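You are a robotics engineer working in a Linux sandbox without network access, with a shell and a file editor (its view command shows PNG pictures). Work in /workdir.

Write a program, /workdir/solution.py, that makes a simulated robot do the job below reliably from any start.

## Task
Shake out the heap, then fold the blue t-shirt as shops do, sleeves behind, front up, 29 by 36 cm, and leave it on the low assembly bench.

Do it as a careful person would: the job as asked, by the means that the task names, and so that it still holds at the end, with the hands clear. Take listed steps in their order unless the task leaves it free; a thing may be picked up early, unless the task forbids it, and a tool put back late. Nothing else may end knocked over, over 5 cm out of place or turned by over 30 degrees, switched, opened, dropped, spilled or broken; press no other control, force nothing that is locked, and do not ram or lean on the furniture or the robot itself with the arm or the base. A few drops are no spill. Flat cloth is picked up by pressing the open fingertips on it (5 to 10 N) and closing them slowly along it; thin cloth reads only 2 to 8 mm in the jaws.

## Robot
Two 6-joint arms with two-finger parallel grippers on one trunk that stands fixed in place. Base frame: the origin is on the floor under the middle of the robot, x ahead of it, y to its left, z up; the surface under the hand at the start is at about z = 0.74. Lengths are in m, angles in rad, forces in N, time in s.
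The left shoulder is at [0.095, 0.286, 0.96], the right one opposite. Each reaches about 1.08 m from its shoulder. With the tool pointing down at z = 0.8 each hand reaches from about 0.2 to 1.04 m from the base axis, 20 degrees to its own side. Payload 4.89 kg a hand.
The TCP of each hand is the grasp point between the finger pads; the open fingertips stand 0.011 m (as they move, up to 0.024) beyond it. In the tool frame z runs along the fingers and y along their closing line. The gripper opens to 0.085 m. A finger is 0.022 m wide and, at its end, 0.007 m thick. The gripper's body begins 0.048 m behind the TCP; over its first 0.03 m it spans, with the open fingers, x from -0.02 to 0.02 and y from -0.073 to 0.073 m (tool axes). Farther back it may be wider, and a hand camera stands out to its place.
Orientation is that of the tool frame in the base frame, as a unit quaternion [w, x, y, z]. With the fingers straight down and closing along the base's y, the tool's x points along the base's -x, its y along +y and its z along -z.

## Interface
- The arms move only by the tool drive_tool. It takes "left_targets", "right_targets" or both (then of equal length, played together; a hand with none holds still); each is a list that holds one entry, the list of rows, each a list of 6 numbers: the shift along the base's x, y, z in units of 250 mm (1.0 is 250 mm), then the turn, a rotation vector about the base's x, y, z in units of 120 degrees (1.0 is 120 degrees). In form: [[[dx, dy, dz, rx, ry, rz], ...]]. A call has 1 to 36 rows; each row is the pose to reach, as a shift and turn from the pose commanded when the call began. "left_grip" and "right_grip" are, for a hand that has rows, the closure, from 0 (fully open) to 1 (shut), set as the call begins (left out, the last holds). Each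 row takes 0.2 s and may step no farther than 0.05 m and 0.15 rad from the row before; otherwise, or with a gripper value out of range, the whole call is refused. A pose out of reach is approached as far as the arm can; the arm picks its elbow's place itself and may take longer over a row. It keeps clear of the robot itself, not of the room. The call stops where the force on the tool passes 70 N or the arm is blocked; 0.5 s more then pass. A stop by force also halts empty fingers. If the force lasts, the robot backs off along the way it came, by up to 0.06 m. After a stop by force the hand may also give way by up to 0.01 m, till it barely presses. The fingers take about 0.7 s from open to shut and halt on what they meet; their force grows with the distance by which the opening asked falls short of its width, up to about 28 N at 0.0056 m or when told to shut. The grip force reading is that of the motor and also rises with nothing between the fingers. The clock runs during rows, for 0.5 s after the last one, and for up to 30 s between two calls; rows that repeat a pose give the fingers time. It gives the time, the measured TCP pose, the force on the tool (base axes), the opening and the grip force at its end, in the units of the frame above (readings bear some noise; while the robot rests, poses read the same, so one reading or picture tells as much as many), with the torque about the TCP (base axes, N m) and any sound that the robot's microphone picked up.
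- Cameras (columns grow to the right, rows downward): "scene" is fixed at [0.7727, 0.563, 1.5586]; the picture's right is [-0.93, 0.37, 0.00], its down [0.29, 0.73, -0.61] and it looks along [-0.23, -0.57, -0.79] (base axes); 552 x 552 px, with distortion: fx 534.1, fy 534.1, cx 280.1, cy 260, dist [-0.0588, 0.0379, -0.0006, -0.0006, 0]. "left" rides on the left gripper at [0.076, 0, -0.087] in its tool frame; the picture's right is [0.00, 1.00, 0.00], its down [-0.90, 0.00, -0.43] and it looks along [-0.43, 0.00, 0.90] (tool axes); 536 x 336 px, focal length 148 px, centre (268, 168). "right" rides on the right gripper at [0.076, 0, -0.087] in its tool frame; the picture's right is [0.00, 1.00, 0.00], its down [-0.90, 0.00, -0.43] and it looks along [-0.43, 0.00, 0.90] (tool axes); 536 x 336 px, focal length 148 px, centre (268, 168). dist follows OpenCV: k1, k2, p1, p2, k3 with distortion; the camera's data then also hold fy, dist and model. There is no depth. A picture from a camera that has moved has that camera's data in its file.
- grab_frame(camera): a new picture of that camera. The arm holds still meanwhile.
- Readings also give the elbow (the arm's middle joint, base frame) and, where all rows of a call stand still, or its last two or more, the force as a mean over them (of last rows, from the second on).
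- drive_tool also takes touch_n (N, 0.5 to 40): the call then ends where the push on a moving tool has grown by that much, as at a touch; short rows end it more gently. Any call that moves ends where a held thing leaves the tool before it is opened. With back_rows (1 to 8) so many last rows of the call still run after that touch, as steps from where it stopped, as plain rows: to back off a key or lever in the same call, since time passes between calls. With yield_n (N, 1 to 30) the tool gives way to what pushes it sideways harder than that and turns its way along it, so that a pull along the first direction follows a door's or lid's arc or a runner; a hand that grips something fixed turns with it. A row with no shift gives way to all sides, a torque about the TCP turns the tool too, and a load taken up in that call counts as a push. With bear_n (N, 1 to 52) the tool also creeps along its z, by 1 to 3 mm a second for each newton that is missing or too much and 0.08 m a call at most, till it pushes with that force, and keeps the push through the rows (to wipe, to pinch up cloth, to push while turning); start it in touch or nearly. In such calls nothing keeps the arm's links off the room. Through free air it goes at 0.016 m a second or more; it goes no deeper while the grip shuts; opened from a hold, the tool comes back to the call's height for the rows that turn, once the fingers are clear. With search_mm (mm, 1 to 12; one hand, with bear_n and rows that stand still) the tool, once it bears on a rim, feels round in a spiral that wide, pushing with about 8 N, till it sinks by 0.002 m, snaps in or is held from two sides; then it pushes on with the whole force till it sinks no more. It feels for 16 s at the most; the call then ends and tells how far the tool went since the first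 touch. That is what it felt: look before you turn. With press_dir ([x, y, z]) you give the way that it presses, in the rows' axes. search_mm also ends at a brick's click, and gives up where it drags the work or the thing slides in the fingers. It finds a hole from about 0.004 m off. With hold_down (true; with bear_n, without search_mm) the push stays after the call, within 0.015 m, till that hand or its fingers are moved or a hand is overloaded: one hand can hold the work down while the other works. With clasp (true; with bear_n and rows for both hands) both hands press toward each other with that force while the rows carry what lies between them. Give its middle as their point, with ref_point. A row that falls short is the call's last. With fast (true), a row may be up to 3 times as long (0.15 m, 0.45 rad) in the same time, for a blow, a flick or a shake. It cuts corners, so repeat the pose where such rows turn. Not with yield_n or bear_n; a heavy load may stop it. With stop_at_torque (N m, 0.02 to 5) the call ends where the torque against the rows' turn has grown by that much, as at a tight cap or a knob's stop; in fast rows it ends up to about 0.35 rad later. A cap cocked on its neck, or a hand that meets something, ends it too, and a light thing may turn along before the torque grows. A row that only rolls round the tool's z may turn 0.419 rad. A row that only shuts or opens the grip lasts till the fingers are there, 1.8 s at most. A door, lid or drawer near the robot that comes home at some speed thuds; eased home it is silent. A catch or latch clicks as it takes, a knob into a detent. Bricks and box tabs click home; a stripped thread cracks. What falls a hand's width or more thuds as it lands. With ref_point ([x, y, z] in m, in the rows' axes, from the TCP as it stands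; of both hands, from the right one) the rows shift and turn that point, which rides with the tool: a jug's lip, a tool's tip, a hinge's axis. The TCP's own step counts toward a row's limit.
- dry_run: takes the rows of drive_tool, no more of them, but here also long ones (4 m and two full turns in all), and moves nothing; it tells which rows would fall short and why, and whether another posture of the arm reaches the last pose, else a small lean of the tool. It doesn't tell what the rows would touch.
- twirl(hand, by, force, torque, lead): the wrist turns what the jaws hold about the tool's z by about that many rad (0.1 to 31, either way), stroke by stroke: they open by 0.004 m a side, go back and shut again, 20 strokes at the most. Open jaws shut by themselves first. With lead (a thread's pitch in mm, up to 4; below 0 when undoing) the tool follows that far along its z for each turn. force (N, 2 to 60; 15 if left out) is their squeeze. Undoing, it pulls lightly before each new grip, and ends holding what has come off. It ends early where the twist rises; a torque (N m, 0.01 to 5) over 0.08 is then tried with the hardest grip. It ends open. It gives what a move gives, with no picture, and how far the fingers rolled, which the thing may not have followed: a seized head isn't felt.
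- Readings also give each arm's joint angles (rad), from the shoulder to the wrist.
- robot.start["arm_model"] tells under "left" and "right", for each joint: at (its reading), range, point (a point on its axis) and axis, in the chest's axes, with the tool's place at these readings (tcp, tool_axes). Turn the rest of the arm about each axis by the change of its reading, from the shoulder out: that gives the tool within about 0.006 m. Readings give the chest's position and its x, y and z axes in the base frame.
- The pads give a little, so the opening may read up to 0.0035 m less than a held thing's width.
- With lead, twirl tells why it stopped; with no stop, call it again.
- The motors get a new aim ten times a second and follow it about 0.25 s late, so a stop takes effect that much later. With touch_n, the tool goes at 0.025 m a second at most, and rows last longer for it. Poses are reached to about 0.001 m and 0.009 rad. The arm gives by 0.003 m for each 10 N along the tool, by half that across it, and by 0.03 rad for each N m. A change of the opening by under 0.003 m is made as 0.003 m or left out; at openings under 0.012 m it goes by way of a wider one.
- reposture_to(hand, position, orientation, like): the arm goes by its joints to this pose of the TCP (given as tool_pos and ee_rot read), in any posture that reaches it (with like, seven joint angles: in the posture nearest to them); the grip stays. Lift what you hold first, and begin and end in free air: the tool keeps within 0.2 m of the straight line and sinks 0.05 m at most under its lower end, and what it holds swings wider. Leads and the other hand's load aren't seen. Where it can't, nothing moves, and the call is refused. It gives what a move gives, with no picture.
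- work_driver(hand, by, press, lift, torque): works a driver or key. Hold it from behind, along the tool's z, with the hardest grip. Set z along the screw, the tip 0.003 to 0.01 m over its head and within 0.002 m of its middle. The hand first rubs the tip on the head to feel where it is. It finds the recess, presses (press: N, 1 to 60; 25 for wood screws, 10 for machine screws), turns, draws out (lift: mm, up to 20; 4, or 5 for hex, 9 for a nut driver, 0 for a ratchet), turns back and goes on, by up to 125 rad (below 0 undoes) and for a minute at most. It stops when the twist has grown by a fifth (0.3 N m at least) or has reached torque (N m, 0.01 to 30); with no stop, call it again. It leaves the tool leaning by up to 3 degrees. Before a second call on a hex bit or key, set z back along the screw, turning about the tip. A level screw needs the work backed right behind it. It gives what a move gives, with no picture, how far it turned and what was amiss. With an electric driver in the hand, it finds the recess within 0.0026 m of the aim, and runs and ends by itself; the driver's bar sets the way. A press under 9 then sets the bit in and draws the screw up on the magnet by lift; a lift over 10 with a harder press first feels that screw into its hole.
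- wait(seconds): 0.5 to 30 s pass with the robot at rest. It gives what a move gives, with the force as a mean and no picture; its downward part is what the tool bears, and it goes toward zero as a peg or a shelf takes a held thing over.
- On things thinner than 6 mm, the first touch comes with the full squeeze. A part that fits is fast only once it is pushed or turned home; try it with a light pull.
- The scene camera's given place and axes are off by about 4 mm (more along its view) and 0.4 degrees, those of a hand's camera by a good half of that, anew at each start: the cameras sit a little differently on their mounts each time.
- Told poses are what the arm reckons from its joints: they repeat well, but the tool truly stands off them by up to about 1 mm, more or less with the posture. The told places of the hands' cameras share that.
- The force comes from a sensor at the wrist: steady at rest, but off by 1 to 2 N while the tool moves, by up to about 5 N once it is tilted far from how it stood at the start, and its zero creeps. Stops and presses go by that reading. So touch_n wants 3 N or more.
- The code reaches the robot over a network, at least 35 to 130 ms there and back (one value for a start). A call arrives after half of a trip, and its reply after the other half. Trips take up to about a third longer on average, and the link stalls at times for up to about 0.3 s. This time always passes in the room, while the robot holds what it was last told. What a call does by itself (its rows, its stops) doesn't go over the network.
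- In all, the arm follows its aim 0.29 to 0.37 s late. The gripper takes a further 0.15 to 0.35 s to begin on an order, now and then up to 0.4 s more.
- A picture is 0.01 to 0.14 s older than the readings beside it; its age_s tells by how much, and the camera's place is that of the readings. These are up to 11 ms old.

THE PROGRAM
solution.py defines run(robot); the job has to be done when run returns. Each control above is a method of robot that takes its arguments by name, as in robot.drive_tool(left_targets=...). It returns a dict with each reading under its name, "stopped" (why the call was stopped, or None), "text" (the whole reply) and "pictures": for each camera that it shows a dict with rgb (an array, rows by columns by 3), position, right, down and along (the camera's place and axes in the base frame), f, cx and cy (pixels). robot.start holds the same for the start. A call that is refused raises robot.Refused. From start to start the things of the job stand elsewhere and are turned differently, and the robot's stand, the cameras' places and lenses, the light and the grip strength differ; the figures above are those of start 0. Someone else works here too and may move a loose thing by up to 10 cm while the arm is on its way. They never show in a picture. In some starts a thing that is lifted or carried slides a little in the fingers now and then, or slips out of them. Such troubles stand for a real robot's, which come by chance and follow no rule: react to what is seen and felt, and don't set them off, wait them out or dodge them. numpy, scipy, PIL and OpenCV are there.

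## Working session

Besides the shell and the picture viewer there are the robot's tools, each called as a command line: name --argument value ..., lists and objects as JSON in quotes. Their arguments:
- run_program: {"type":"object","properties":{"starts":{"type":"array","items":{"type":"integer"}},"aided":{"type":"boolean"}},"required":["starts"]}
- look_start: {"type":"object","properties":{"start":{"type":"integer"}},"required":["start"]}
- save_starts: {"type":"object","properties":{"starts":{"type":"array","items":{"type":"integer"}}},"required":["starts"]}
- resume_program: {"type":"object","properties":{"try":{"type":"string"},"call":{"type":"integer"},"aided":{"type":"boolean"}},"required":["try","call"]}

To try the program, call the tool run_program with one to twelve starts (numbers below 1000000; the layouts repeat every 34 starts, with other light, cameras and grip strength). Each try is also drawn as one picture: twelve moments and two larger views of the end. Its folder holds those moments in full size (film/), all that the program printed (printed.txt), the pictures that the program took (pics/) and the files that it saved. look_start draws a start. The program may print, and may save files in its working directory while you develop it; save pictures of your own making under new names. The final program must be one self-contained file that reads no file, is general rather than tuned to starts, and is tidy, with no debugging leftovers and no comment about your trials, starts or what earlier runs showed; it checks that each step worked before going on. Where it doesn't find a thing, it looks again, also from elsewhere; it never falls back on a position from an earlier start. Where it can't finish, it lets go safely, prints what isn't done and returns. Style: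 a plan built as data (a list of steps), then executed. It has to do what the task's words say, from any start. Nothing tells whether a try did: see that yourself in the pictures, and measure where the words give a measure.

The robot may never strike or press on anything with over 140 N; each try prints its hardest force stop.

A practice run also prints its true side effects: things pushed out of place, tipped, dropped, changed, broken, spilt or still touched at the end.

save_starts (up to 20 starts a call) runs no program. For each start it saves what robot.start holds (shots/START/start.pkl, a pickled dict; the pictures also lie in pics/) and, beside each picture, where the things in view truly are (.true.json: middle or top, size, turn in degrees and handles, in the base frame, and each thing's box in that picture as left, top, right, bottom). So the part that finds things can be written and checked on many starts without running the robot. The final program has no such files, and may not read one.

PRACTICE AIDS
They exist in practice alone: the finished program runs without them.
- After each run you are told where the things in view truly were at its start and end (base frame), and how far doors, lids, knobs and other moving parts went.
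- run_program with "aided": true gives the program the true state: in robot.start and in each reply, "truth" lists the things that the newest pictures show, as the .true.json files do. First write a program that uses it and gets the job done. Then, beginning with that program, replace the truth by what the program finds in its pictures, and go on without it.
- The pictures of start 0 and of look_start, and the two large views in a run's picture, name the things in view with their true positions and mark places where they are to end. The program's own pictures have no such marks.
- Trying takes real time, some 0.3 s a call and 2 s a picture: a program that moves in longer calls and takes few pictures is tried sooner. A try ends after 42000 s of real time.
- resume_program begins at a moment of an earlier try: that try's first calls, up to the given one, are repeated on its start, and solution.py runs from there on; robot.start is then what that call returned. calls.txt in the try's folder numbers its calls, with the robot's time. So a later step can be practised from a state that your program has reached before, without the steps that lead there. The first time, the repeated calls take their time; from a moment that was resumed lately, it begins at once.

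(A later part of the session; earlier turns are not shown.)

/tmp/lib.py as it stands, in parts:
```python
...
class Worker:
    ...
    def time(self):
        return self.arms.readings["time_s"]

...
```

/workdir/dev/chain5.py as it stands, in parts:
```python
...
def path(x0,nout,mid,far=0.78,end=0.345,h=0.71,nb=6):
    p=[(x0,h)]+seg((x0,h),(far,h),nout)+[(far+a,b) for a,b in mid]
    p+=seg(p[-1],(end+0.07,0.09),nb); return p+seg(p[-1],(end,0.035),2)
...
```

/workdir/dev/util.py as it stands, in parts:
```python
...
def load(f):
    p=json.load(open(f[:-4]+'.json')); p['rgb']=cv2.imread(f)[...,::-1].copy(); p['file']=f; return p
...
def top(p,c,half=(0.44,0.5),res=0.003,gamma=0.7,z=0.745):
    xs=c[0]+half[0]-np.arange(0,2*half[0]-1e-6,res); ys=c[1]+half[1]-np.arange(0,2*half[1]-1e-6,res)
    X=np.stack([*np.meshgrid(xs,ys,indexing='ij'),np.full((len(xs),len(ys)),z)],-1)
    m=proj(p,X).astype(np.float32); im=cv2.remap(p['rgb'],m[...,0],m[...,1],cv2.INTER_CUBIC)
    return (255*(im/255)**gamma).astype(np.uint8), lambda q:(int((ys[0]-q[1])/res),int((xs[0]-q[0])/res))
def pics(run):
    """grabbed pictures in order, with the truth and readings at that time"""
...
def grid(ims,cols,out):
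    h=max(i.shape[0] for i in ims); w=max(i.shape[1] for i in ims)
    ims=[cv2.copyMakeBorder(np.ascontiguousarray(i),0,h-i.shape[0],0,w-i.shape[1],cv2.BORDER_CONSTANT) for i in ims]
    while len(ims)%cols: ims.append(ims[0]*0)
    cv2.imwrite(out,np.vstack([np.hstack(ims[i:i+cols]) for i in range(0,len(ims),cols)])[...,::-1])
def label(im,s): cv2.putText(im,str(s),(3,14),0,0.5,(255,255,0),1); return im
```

View /workdir/v/a.png

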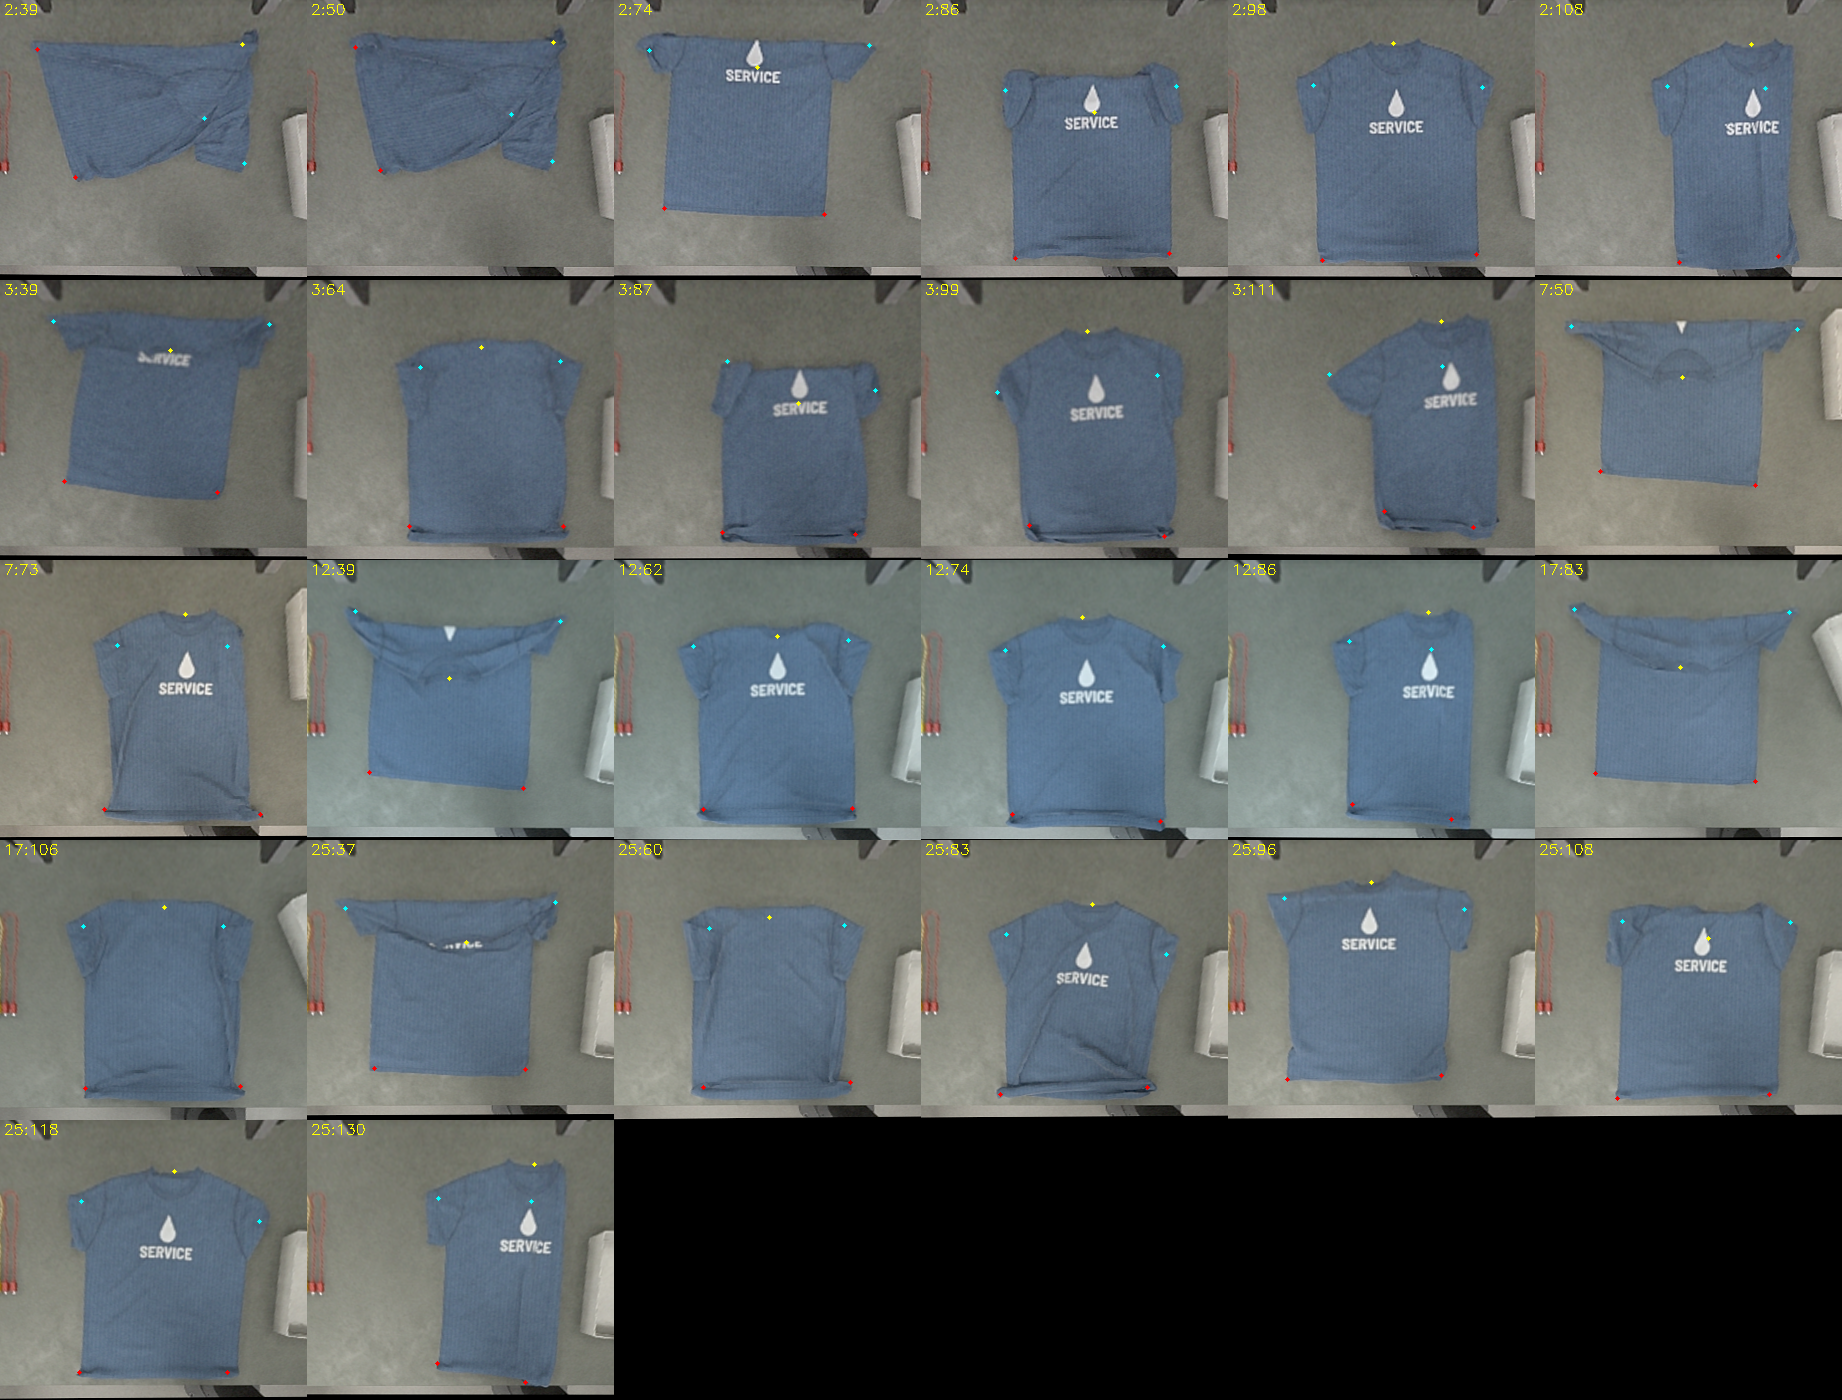

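```bash
cd /workdir; python3 - <<'E'
import sys; sys.path[:0]=['dev','/tmp','.']
from util import *
import glob
ims=[]
for r in sorted(glob.glob('keep/01*')):
    rec=pickle.load(open(r+'/rec.pkl','rb'))
    for p in pics(r):
        if p['cam']!='right': continue
        nxt=[x for x in rec if x[0]==p['n']+1][0][3]
        c=np.array(p['position'][:2])+[0.03,0.2]
        im,f=top(p,c,(.25,.3),.002)
        cv2.drawMarker(im,f(nxt['right_tool_pos']),(0,255,0),0,10)
        if p['truth']:
            for q,col in zip(p['truth']['own_corners']+[p['truth']['neck']],[(255,0,0)]*2+[(0,255,255)]*2+[(255,255,0)]):
                if q[2]<.8: cv2.circle(im,f(q),3,col,-1)
        ims.append(label(im,f"{r[5:]}:{p['n']}"))
grid(ims,6,'v/a.png')
E
```

```text
(no output)
```

View /workdir/v/a.png

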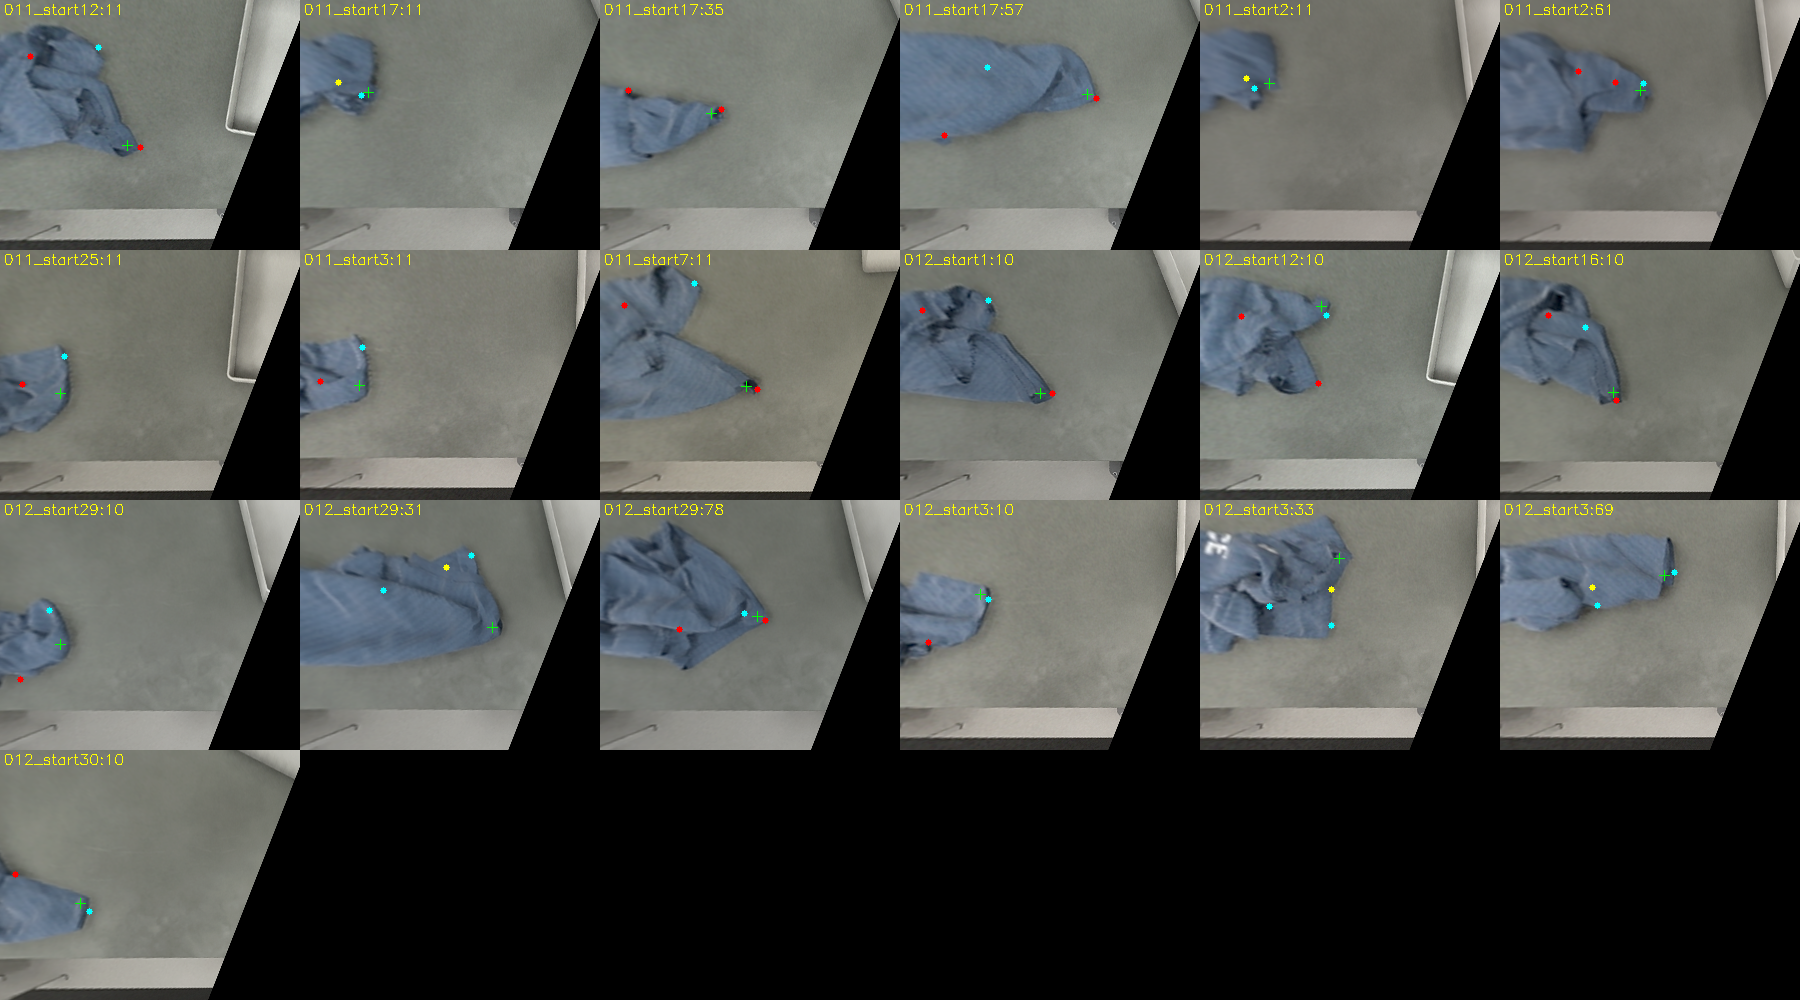

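```bash
cd /workdir; python3 - <<'E'
import sys; sys.path[:0]=['dev','/tmp','.']
from util import *
ims=[]
for r,n in (('012_start12',33),('012_start1',50),('012_start16',48),('012_start30',48),('012_start29',116),('012_start12',45)):
    p=[p for p in pics('keep/'+r) if p['n']==n][0]; nk=p['truth']['neck']
    im,f=top(p,(nk[0]+.22,nk[1]),(.3,.33),.001)
    g=im.astype(float); im=np.clip((g-g.mean())*2.2+128,0,255).astype(np.uint8)
    for q,c in zip(p['truth']['own_corners']+[nk],[(255,0,0)]*2+[(0,255,255)]*2+[(255,255,0)]): cv2.circle(im,f(q),3,c,-1)
    ims.append(label(im,f'{r}:{n}'))
grid(ims,3,'v/a.png')
E
```

```text
(no output)
```

View /workdir/v/a.png

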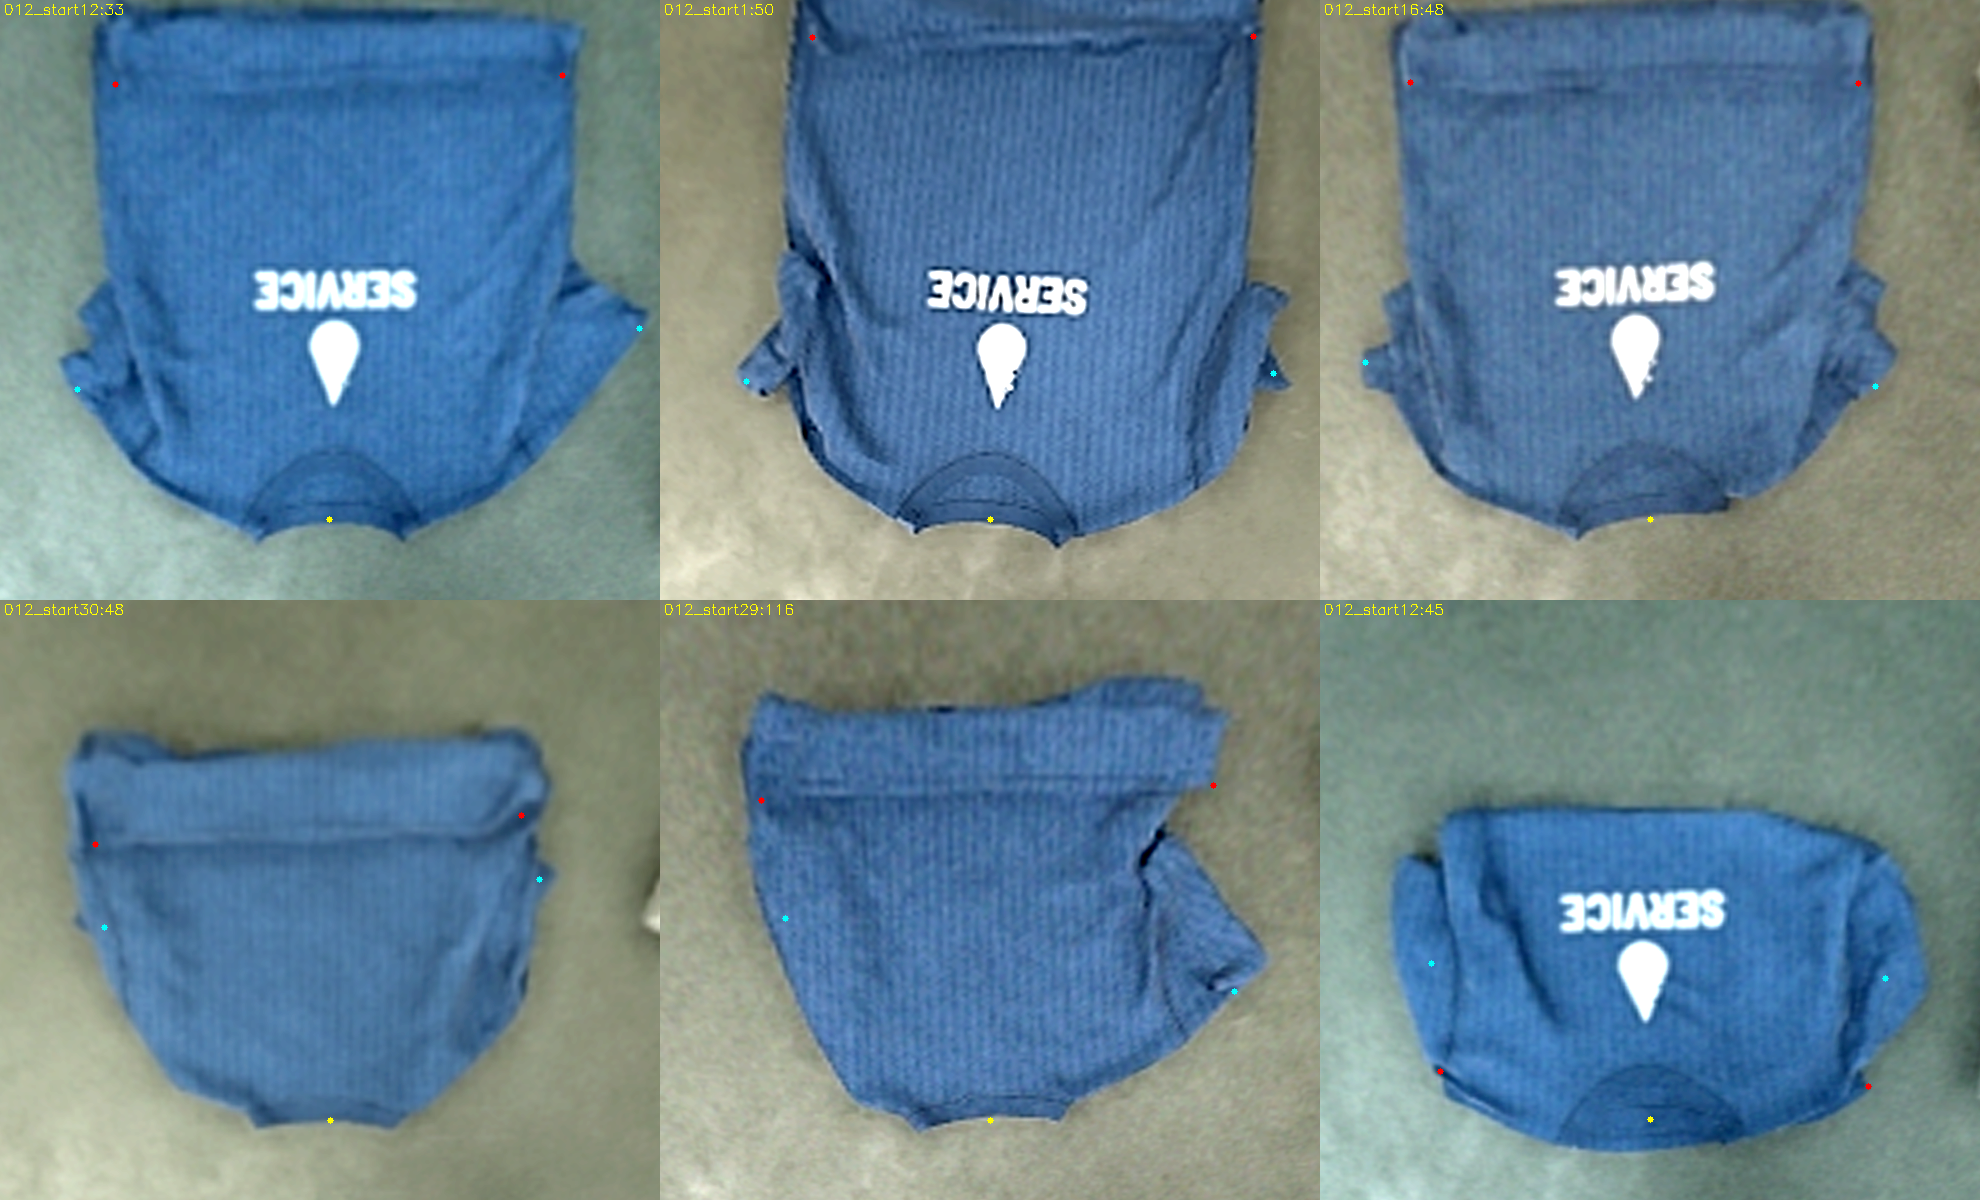

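```bash
cd /workdir; for x in "012_start30 37 47" "012_start29 105 115" "012_start12 24 32"; do set -- $x; echo == $1; awk -v a=$2 -v b=$3 '$1>=a && $1<=b' keep/$1/log.txt | grep -v '#' | cut -c1-210; done; python3 - <<'E'
import pickle,numpy as np
from scipy.spatial.transform import Rotation as R
for r,n in (('012_start30',44),('012_start29',112),('012_start12',29)):
    rec=pickle.load(open(f'keep/{r}/rec.pkl','rb')); st=[x for x in rec if x[0]<n and 'left_tool_pos' in x[3]][-1][3]; kw=rec[n][2]
    print(r)
    for h in ('left','right'):
        rows=np.array(kw[h+'_targets'][0]); P=np.array(st[h+'_tool_pos'])+rows[:,:3]*.25
        Q=R.from_rotvec(rows[:,3:]*np.radians(120))*R.from_quat(np.roll(st[h+'_ee_rot'],-1))
        print(' ',h[0],' '.join(f'({p[0]:.2f},{p[2]-.74:.2f},{np.arccos(-q[2,2]):.1f})' for p,q in zip(P,Q.as_matrix())))
E
ls runs/012_start30/ runs/012_start30/film
```

```text
== 012_start30
37 [4711] t=87.2 pinch n=10 L(0.324 0.741 0.768) w50.4 F(0.5 0.7 -0.6) R(0.318 0.324 0.768) w50.4 F(-0.6 1.5 0.8) 
38 [4783] t=88.5 pinch n=3 L(0.324 0.741 0.764) w50.7 F(-0.3 0.1 5.7) R(0.318 0.324 0.765) w50.4 F(-0.9 0.7 5.8) 
39 [4990] t=91.9 pinch n=1 L(0.324 0.740 0.767) w3.9 F(-0.8 -2.8 0.5) R(0.317 0.325 0.768) w3.9 F(0.3 4.2 7.1) 
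40 [5172] t=94.8 spread/lift n=9 L(0.375 0.698 1.457) w3.9 F(-0.1 -1.3 -1.5) R(0.373 0.290 1.456) w3.9 F(0.4 0.5 -2.5) 
41 [5247] t=96.2 spread/stretch/carry n=1 L(0.374 0.706 1.458) w3.9 F(0.8 -1.9 -0.9) R(0.373 0.282 1.456) w3.9 F(0.1 3.1 -2.5) STOP stopped in row 1 (left hand): the force on the tool changed by as much 
42 [5310] t=97.4 spread/stretch/carry n=1 L(0.373 0.700 1.458) w3.9 F(1.1 -1.3 -0.6) R(0.373 0.287 1.457) w3.9 F(0.6 1.8 -2.6) 
43 pic scene  (0.1, [[0.357, 0.701, 1.431], [0.392, 0.282, 1.438], [0.379, 0.259, 0.921], [0.381, 0.702, 0.93]], [0.385, 0.472, 0.811])
44 [5548] t=101.3 lay/carry n=15 L(0.751 0.699 0.791) w3.9 F(0.6 -2.7 0.6) R(0.751 0.287 0.790) w3.6 F(-0.2 3.0 0.2) 
45 [5656] t=102.9 release n=1 L(0.751 0.700 0.790) w40.0 F(0.8 -0.1 -0.3) R(0.751 0.287 0.789) w39.5 F(-0.3 1.3 -1.0) 
46 [5731] t=104.2 release n=3 L(0.752 0.701 0.940) w40.0 F(1.5 -0.1 -0.5) R(0.751 0.287 0.869) w39.5 F(-0.4 0.9 -0.7) 
47 [5762] t=107.2 survey n=6 L(0.580 0.493 1.360) w85.3 F(0.5 -0.1 0.0) R(0.422 -0.340 1.100) w85.3 F(-0.8 1.3 -0.2) 
== 012_start29
105 [11137] t=254.7 pinch n=9 L(0.464 0.742 0.769) w50.0 F(0.2 0.6 0.9) R(0.445 0.320 0.768) w49.6 F(-0.5 0.2 0.1) 
106 [11186] t=256.1 pinch n=3 L(0.464 0.742 0.763) w50.0 F(-0.5 0.0 2.8) R(0.445 0.319 0.763) w50.0 F(-1.1 0.0 5.3) 
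107 [11339] t=259.7 pinch n=1 L(0.464 0.741 0.766) w3.6 F(-0.4 -4.6 4.9) R(0.445 0.320 0.766) w4.1 F(1.2 3.5 6.6) 
108 [11460] t=262.6 spread/lift n=10 L(0.357 0.661 1.458) w3.6 F(0.2 -1.4 -0.5) R(0.355 0.248 1.455) w4.1 F(-0.3 0.3 -0.1) 
109 [11513] t=264.2 spread/stretch/carry n=1 L(0.356 0.673 1.458) w3.6 F(0.1 -3.2 -0.3) R(0.356 0.237 1.455) w4.1 F(-0.8 3.1 -0.3) STOP stopped in row 1 (right hand): the force on the tool changed by as muc 
110 [11543] t=265.2 spread/stretch/carry n=1 L(0.356 0.667 1.458) w3.6 F(0.1 -1.8 -0.5) R(0.355 0.242 1.455) w4.1 F(-0.4 1.4 -0.4) 
111 pic scene  (0.12, [[0.335, 0.672, 1.451], [0.344, 0.255, 1.431], [0.361, 0.243, 0.911], [0.376, 0.704, 0.916]], [0.374, 0.469, 0.807])
112 [11695] t=269.4 lay/carry n=16 L(0.789 0.666 0.791) w3.6 F(-0.2 -2.5 0.6) R(0.789 0.242 0.790) w4.1 F(-0.6 2.0 0.2) 
113 [11755] t=271.0 release n=1 L(0.789 0.666 0.790) w40.5 F(-0.1 0.1 0.3) R(0.789 0.242 0.790) w39.6 F(-0.6 -0.3 0.2) 
114 [11807] t=272.4 release n=3 L(0.789 0.666 0.939) w40.5 F(0.7 -0.3 -0.7) R(0.788 0.242 0.870) w39.6 F(-0.4 -0.6 -0.1) 
115 [11822] t=275.5 survey n=6 L(0.580 0.499 1.360) w84.8 F(0.1 0.9 -0.2) R(0.422 -0.341 1.101) w85.2 F(-0.5 0.3 -0.3) 
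== 012_start12
24 [2773] t=49.4 pinch n=9 L(0.398 0.694 0.769) w50.3 F(-0.3 -0.5 0.3) R(0.360 0.255 0.770) w50.0 F(0.0 -0.6 0.6) 
25 [2830] t=50.7 pinch n=3 L(0.398 0.694 0.763) w50.3 F(-0.6 -0.2 3.0) R(0.361 0.255 0.764) w50.0 F(-0.8 -0.7 5.1) 
26 [3174] t=56.4 pinch n=1 L(0.398 0.693 0.766) w4.4 F(-0.2 -2.6 2.4) R(0.361 0.256 0.766) w3.2 F(0.0 1.0 9.5) 
27 [3319] t=59.0 spread/lift n=9 L(0.310 0.604 1.457) w4.4 F(0.0 -1.5 -0.6) R(0.310 0.172 1.457) w3.2 F(-0.4 0.9 0.1) 
28 pic scene  (0.12, [[0.304, 0.182, 1.433], [0.295, 0.614, 1.426], [0.298, 0.619, 0.9], [0.298, 0.168, 0.904]], [0.369, 0.396, 0.806])
29 [3531] t=63.1 lay/carry n=16 L(0.845 0.602 0.792) w4.4 F(-0.2 -1.2 0.5) R(0.846 0.172 0.791) w3.2 F(-0.2 0.9 1.0) 
30 [3611] t=64.6 release n=1 L(0.844 0.603 0.791) w40.5 F(-0.7 -0.3 0.4) R(0.845 0.172 0.790) w39.9 F(0.0 -0.4 0.7) 
31 [3660] t=66.1 release n=3 L(0.844 0.603 0.941) w40.5 F(0.0 -0.2 -0.2) R(0.845 0.172 0.870) w39.9 F(0.1 0.0 -0.2) 
32 [3668] t=69.1 survey n=6 L(0.581 0.409 1.359) w85.2 F(-0.3 -0.2 0.1) R(0.421 -0.340 1.101) w85.2 F(0.4 -0.5 -0.1) 
012_start30
  l (0.40,0.69,0.0) (0.45,0.66,0.0) (0.50,0.63,0.0) (0.54,0.59,0.0) (0.59,0.56,0.0) (0.63,0.53,0.0) (0.68,0.48,0.0) (0.73,0.43,0.0) (0.73,0.38,0.0) (0.74,0.32,0.0) (0.74,0.27,0.0) (0.74,0.21,0.0) (0.75,0.16,0.0) (0.75,0.10,0.0) (0.75,0.05,0.0)
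  r (0.40,0.69,0.7) (0.45,0.66,0.7) (0.50,0.63,0.7) (0.54,0.59,0.7) (0.59,0.56,0.7) (0.63,0.53,0.7) (0.68,0.48,0.7) (0.73,0.43,0.7) (0.73,0.38,0.7) (0.74,0.32,0.6) (0.74,0.27,0.6) (0.74,0.21,0.5) (0.75,0.16,0.5) (0.75,0.10,0.4) (0.75,0.05,0.4)
012_start29
  l (0.39,0.69,nan) (0.43,0.66,nan) (0.48,0.63,nan) (0.52,0.59,nan) (0.57,0.56,nan) (0.62,0.53,nan) (0.65,0.49,nan) (0.69,0.45,nan) (0.73,0.42,nan) (0.77,0.38,nan) (0.77,0.32,nan) (0.78,0.27,nan) (0.78,0.21,nan) (0.78,0.16,nan) (0.79,0.10,nan) (0.79,0.05,nan)
  r (0.39,0.69,0.6) (0.43,0.66,0.6) (0.48,0.63,0.6) (0.52,0.59,0.5) (0.57,0.56,0.5) (0.62,0.53,0.5) (0.65,0.49,0.5) (0.69,0.45,0.6) (0.73,0.42,0.6) (0.77,0.38,0.6) (0.77,0.32,0.6) (0.78,0.27,0.5) (0.78,0.21,0.5) (0.78,0.16,0.4) (0.79,0.10,0.4) (0.79,0.05,0.3)
012_start12
  l (0.34,0.69,nan) (0.39,0.66,nan) (0.43,0.63,nan) (0.48,0.59,nan) (0.52,0.56,nan) (0.57,0.53,nan) (0.61,0.49,nan) (0.66,0.44,nan) (0.70,0.40,nan) (0.74,0.36,nan) (0.78,0.32,nan) (0.83,0.27,nan) (0.83,0.22,nan) (0.84,0.16,nan) (0.84,0.11,nan) (0.85,0.05,nan)
  r (0.34,0.69,0.4) (0.39,0.66,0.4) (0.43,0.63,0.4) (0.48,0.59,0.3) (0.52,0.56,0.3) (0.57,0.53,0.3) (0.61,0.49,0.3) (0.66,0.44,0.3) (0.70,0.40,0.4) (0.74,0.36,0.4) (0.78,0.32,0.4) (0.83,0.27,0.5) (0.83,0.22,0.4) (0.84,0.16,0.4) (0.84,0.11,0.4) (0.85,0.05,0.3)
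runs/012_start30/:
calls.txt
film
film.png
log.txt
pics
printed.txt
rec.pkl
solution.py

runs/012_start30/film:
00_0s.png
01_11s.png
02_22s.png
03_41s.png
04_56s.png
05_69s.png
06_78s.png
07_95s.png
08_103s.png
09_123s.png
10_139s.png
11_154s.png<stdin>:9: RuntimeWarning: invalid value encountered in arccos
```

```bash
mkdir -p /workdir/sim; cd /workdir/sim; cat > cloth.py <<'E'
"""my own rough stand-in for the shirt, for trying out motions"""
import numpy as np, mujoco, cv2, time
from scipy.spatial import Delaunay
HALF=[(0,-.022),(.04,-.017),(.075,0),(.2,-.055),(.375,-.146),(.305,-.29),(.25,-.275),(.24,-.48),(.24,-.68),(0,-.68)]
def mesh(h,seed=0):
    poly=np.array(HALF+[(-u,v) for u,v in HALF[-2:0:-1]]); B=[]
    for a,b in zip(poly,np.roll(poly,-1,0)):
        n=max(1,round(np.linalg.norm(b-a)/h)); B+=[a+(b-a)*i/n for i in range(n)]
    c=(poly*1000).astype(np.float32); d=lambda p:cv2.pointPolygonTest(c,(float(p[0]*1000),float(p[1]*1000)),True)/1000
    I=[(u+(j%2)*h/2,v) for j,v in enumerate(np.arange(-.68,0,h*.866)) for u in np.arange(-15,16)*h]
    I=np.array([p for p in I if d(p)>.55*h]); I+=np.random.default_rng(seed).normal(0,.06*h,I.shape)
    P=np.vstack([B,I]); T=Delaunay(P).simplices
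    ar=lambda t:((P[t[1]]-P[t[0]])[0]*(P[t[2]]-P[t[0]])[1]-(P[t[1]]-P[t[0]])[1]*(P[t[2]]-P[t[0]])[0])/2
    T=np.array([t if ar(t)>0 else t[::-1] for t in T if d(P[t].mean(0))>.002 and abs(ar(t))>.05*h*h])
    return P,T
class Sim:
    def __init__(s,h=.035,young=3e4,thick=.002,mu=.8,mucc=.4,dt=.003,seed=0,visc=0.0,damp=.0,imp="0.9 0.95 0.001",ref="0.01 1",it=15):
        s.P,s.T=P,T=mesh(h,seed); s.dt=dt
        pts=' '.join(f'{v+.68:.5f} {-u:.5f} 0.003' for u,v in P); el=' '.join(map(str,T.ravel()))
        xml=f'''<mujoco><size memory="200M"/><option timestep="{dt}" solver="CG" iterations="{it}" tolerance="1e-6" jacobian="sparse" integrator="Euler" cone="pyramidal"/>
<worldbody><geom type="plane" size="3 3 .1" friction="{mu} 0.005 0.0001" priority="1" solref="0.007 1"/>
<body name="g0" mocap="true"/><body name="g1" mocap="true"/>
<flexcomp name="c" type="direct" dim="2" radius="0.002" mass="0.13" point="{pts}" element="{el}">
<edge equality="true" solref="{ref}" solimp="{imp}"/><elasticity young="{young}" poisson="0" thickness="{thick}" elastic2d="bend"/>
<contact selfcollide="auto" internal="false" condim="3" friction="{mucc} 0.005 0.0001" solref="0.007 1"/></flexcomp></worldbody>
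<equality>{''.join(f'<connect body1="c_0" body2="g{i//6}" anchor="0 0 0" active="false" solref="0.007 1" solimp="0.99 0.999 0.001"/>' for i in range(12))}</equality></mujoco>'''
        s.m=m=mujoco.MjModel.from_xml_string(xml); s.d=mujoco.MjData(m); m.dof_damping[:]=0.13/len(P)*(damp or .6)
        s.eq=np.flatnonzero(m.eq_type==mujoco.mjtEq.mjEQ_CONNECT); mujoco.mj_forward(m,s.d); s.x0=s.X().copy(); s.held=[]; s.snaps=[]
    def X(s): return s.d.flexvert_xpos
    def at(s,u,v): return int(np.argmin(np.linalg.norm(s.P-[u,v],axis=1)))
    def set(s,X): s.d.qpos[:]=(X-s.x0).ravel(); s.d.qvel[:]=0; s.d.eq_active[s.eq]=0; s.held=[]; mujoco.mj_forward(s.m,s.d)
    def grip(s,g,ids):
        X=s.X(); p=X[ids].mean(0); s.d.mocap_pos[g]=p; s.held.append(g)
        for e,i in zip(s.eq[6*g:],ids[:6]):
            s.m.eq_obj1id[e]=s.m.flex_vertbodyid[i]; s.m.eq_data[e,:3]=0; s.m.eq_data[e,3:6]=(X[i]-p)*.6; s.d.eq_active[e]=1
    def pinch(s,g,xy,r=.022):
        d=np.linalg.norm(s.X()[:,:2]-xy,axis=1); o=np.argsort(d)[:6]; s.grip(g,[i for i in o if d[i]<max(r,d[o[0]]+.003)])
    def release(s,t=.6): s.d.eq_active[s.eq]=0; s.held=[]; s.wait(t)
    def wait(s,t): mujoco.mj_step(s.m,s.d,max(1,int(t/s.dt)))
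    def go(s,paths,settle=.5):
        """paths: per gripper a list of (x,y,h,speed); followed with the arm's lag"""
        aim={g:s.d.mocap_pos[g].copy() for g in paths}; A={g:[] for g in paths}
        for leg in zip(*paths.values()):
            n=max(1,int(np.ceil(max(np.linalg.norm(np.array(w[:3])-[0,0,.024]-aim[g])/w[3] for g,w in zip(paths,leg))/.2)))*int(.2/s.dt)
            for g,w in zip(paths,leg):
                q=np.array(w[:3])-[0,0,.024]; A[g]+=list(aim[g]+(q-aim[g])*np.arange(1,n+1)[:,None]/n); aim[g]=q
        f={g:s.d.mocap_pos[g].copy() for g in paths}; k=s.dt/.08
        for i in range(len(A[g])+int(settle/s.dt)):
            for g in paths:
                f[g]+=k*(A[g][min(i,len(A[g])-1)]-f[g]); s.d.mocap_pos[g]+=k*(f[g]-s.d.mocap_pos[g])
            mujoco.mj_step(s.m,s.d)
    def both(s,path,settle=.5): s.go({g:[(x,s.d.mocap_pos[g][1],h,v) for x,h,v in path] for g in (0,1)},settle)
    def draw(s,c=(.6,0),view='top',txt='',res=.003,half=.45):
        X=s.X(); n=int(2*half/res); im=np.full((n,n,3),110,np.uint8)
        a,b,dep={'top':(-(X[:,1]-c[1]),-(X[:,0]-c[0]),X[:,2]),'front':(-(X[:,1]-c[1]),-(X[:,2]-.38),-X[:,0]),'side':(X[:,0]-c[0],-(X[:,2]-.38),-X[:,1])}[view]
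        Q=(np.c_[a,b]/res+n/2); N=np.cross(X[s.T[:,1]]-X[s.T[:,0]],X[s.T[:,2]]-X[s.T[:,0]]); N/=np.linalg.norm(N,axis=1)[:,None]
        e={'top':[0,0,1],'front':[-1,0,0],'side':[0,-1,0]}[view]
        for i in np.argsort(dep[s.T].mean(1)):
            u,v=s.P[s.T[i]].mean(0); f=N[i]@e; col=np.array((200,130,70) if f>0 else (120,170,90),float)
            if abs(u)>.2+(-v-.055)*.23 and v>-.3: col=np.array((80,130,220) if f>0 else (60,190,220),float)
            if f>0 and abs(u)<.08 and -.27<v<-.2: col[:]=250
            if np.hypot(u,v)<.085: col*=.6
            cv2.fillConvexPoly(im,(Q[s.T[i]]*16).astype(np.int32),(col*(.55+.45*abs(f))).tolist(),cv2.LINE_8,4)
        cv2.putText(im,str(txt),(3,14),0,.45,(0,255,255),1); return im
def sheet(ims,cols,out):
    while len(ims)%cols: ims.append(ims[0]*0)
    cv2.imwrite(out,np.vstack([np.hstack(ims[i:i+cols]) for i in range(0,len(ims),cols)]))
E
cat > t1.py <<'E'
from cloth import *
import sys
kw=eval('dict(%s)'%sys.argv[2]); s=Sim(**kw); print(len(s.P),len(s.T)); ims=[]; t=time.time()
s.set(s.x0+[.3,0,0])
s.grip(0,[s.at(-.36,-.155)]); s.grip(1,[s.at(.36,-.155)])
s.go({0:[(.6,.33,.15,.4),(.5,.34,.66,.5)],1:[(.6,-.33,.15,.4),(.5,-.34,.66,.5)]},1); ims+=[s.draw(view='front'),s.draw(view='side')]
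print(time.time()-t,s.d.time)
s.both([(.35,.66,.4),(.38,.55,.35),(.8,.13,.35),(.8,.05,.3)]); s.release(); ims.append(s.draw())
print(time.time()-t,s.d.time)
s.grip(0,[s.at(-.225,-.665),s.at(-.21,-.68)]); s.grip(1,[s.at(.225,-.665),s.at(.21,-.68)])
s.go({0:[(.35,.21,.15,.35),(.37,.21,.72,.5)],1:[(.35,-.21,.15,.35),(.37,-.21,.72,.5)]},2); ims+=[s.draw(view='front'),s.draw(view='side')]
s.both([(.4,.69,.3),(.63,.53,.3),(.735,.43,.35),(.755,.05,.3)]); s.release(); ims.append(s.draw())
print(time.time()-t,s.d.time,np.round(s.X()[[s.at(-.37,-.15),s.at(.37,-.15),s.at(0,0)]],3))
sheet(ims,6,sys.argv[1])
E
(timeout 500 python3 t1.py ../v/s1.png "young=3e4" & timeout 500 python3 t1.py ../v/s2.png "young=3e3"; wait) 2>&1 | tail -30
```

```text
WARNING: Nan, Inf or huge value in QACC at DOF 36. The simulation is unstable. Time = 0.1560.

WARNING: Nan, Inf or huge value in QACC at DOF 192. The simulation is unstable. Time = 0.7680.

364 650
2.5032434463500977 2.2109999999999728
4.041743040084839 6.279000000000127
8.269234418869019 8.48700000000021 [[ 0.528  0.371  0.002]
 [ 0.531 -0.377  0.002]
 [ 0.652 -0.002 -0.006]]
364 650
2.7281486988067627 2.822999999999996
4.242193937301636 6.89100000000015
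9.115524053573608 8.334000000000204 [[ 0.531  0.371  0.003]
 [ 0.533 -0.376  0.002]
 [ 0.653 -0.001 -0.006]]
```

```bash
cd /workdir/sim; sed -i 's/solref="0.007 1" solimp="0.99 0.999 0.001"/solref="0.01 1" solimp="0.95 0.98 0.001"/' cloth.py; cat > t0.py <<'E'
from cloth import *
for kw in (dict(it=50),dict(it=50,dt=.002),dict(it=100,dt=.002,young=3e3)):
    s=Sim(**kw); t=time.time(); s.wait(.3); print(kw,'rest',s.d.time,s.X()[:,2].min(),s.X()[:,2].max(),s.d.ncon)
    s.grip(0,[s.at(-.36,-.155)]); s.grip(1,[s.at(.36,-.155)])
    s.go({0:[(.3,.33,.15,.4),(.2,.34,.66,.5)],1:[(.3,-.33,.15,.4),(.2,-.34,.66,.5)]},1); print(s.d.time,time.time()-t,s.X()[:,2].min(),s.X()[:,2].max(),s.d.ncon,s.d.solver_niter[:2])
E
timeout 500 python3 t0.py 2>&1 | tail -30
```

```text
{'it': 50} rest 0.3000000000000002 -0.009625670144202531 0.009190177764617367 50
3.2790000000000132 1.7969205379486084 0.034987111330126525 0.6324243026018146 0 [22  0]
{'it': 50, 'dt': 0.002} rest 0.3000000000000002 -0.008073704398491702 0.005396861572930178 50
3.299999999999858 2.535257339477539 0.035528856589276146 0.6323845882046661 0 [18  0]
{'it': 100, 'dt': 0.002, 'young': 3000.0} rest 0.3000000000000002 -0.00839267091280299 0.00474252694460561 50
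3.299999999999858 2.791774034500122 0.035062069931016744 0.6323871475450709 26 [34  0]
```

```bash
cd /workdir/sim; python3 - <<'E'
s=open('cloth.py').read()
a=s.index("        pts=' '"); b=s.index("        s.m=m=")
s=s[:a]+'''        el=' '.join(map(str,T.ravel())); n=len(P)
        J=''.join(f'<joint type="slide" axis="{a}"/>' for a in ('1 0 0','0 1 0','0 0 1'))
        bodies=''.join(f'<body name="c_{i}" pos="{v+.68:.5f} {-u:.5f} 0.002">{J}<geom size="0.002" mass="{.13/n}" contype="2" conaffinity="0"/></body>' for i,(u,v) in enumerate(P))
        xml=f\'\'\'<mujoco><size memory="200M"/><option timestep="{dt}" solver="CG" iterations="{it}" tolerance="1e-7" jacobian="sparse" integrator="Euler" cone="pyramidal"/>
<worldbody><geom type="plane" size="3 3 .1" friction="{mu} 0.005 0.0001" priority="1" solref="0.007 1" contype="0" conaffinity="2"/>
<body name="g0" mocap="true"/><body name="g1" mocap="true"/>{bodies}</worldbody>
<deformable><flex name="c" dim="2" radius="0.003" body="{' '.join(f'c_{i}' for i in range(n))}" vertex="{'0 0 0 '*n}" element="{el}">
<elasticity young="{young}" poisson="0" thickness="{thick}" elastic2d="bend"/>
<contact selfcollide="auto" internal="false" condim="3" friction="{mucc} 0.005 0.0001" solref="0.007 1" contype="1" conaffinity="1"/></flex></deformable>
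<equality><flex flex="c" solref="{ref}" solimp="{imp}"/>{''.join(f'<connect body1="c_0" body2="g{i//6}" anchor="0 0 0" active="false" solref="0.01 1" solimp="0.95 0.98 0.001"/>' for i in range(12))}</equality></mujoco>\'\'\'
'''+s[b:]
s=s.replace('it=15','it=50')
open('cloth.py','w').write(s)
E
(timeout 500 python3 t1.py ../v/s1.png "young=3e4" & timeout 500 python3 t1.py ../v/s2.png "young=3e3"; wait) 2>&1 | tail -30; python3 -c "
import cv2,numpy as np; cv2.imwrite('../v/a.png',np.vstack([cv2.imread('../v/s1.png'),cv2.imread('../v/s2.png')]))"
```

```text
364 650
2.0224390029907227 2.979000000000002
5.9350152015686035 7.047000000000156
12.294503927230835 14.895000000000453 [[ 0.52   0.25   0.002]
 [ 0.485 -0.292  0.002]
 [ 0.413  0.007  0.002]]
364 650
2.068753957748413 2.979000000000002
5.831434965133667 7.047000000000156
12.898861408233643 14.895000000000453 [[ 0.501  0.286  0.002]
 [ 0.516 -0.236  0.002]
 [ 0.396 -0.002  0.002]]
```

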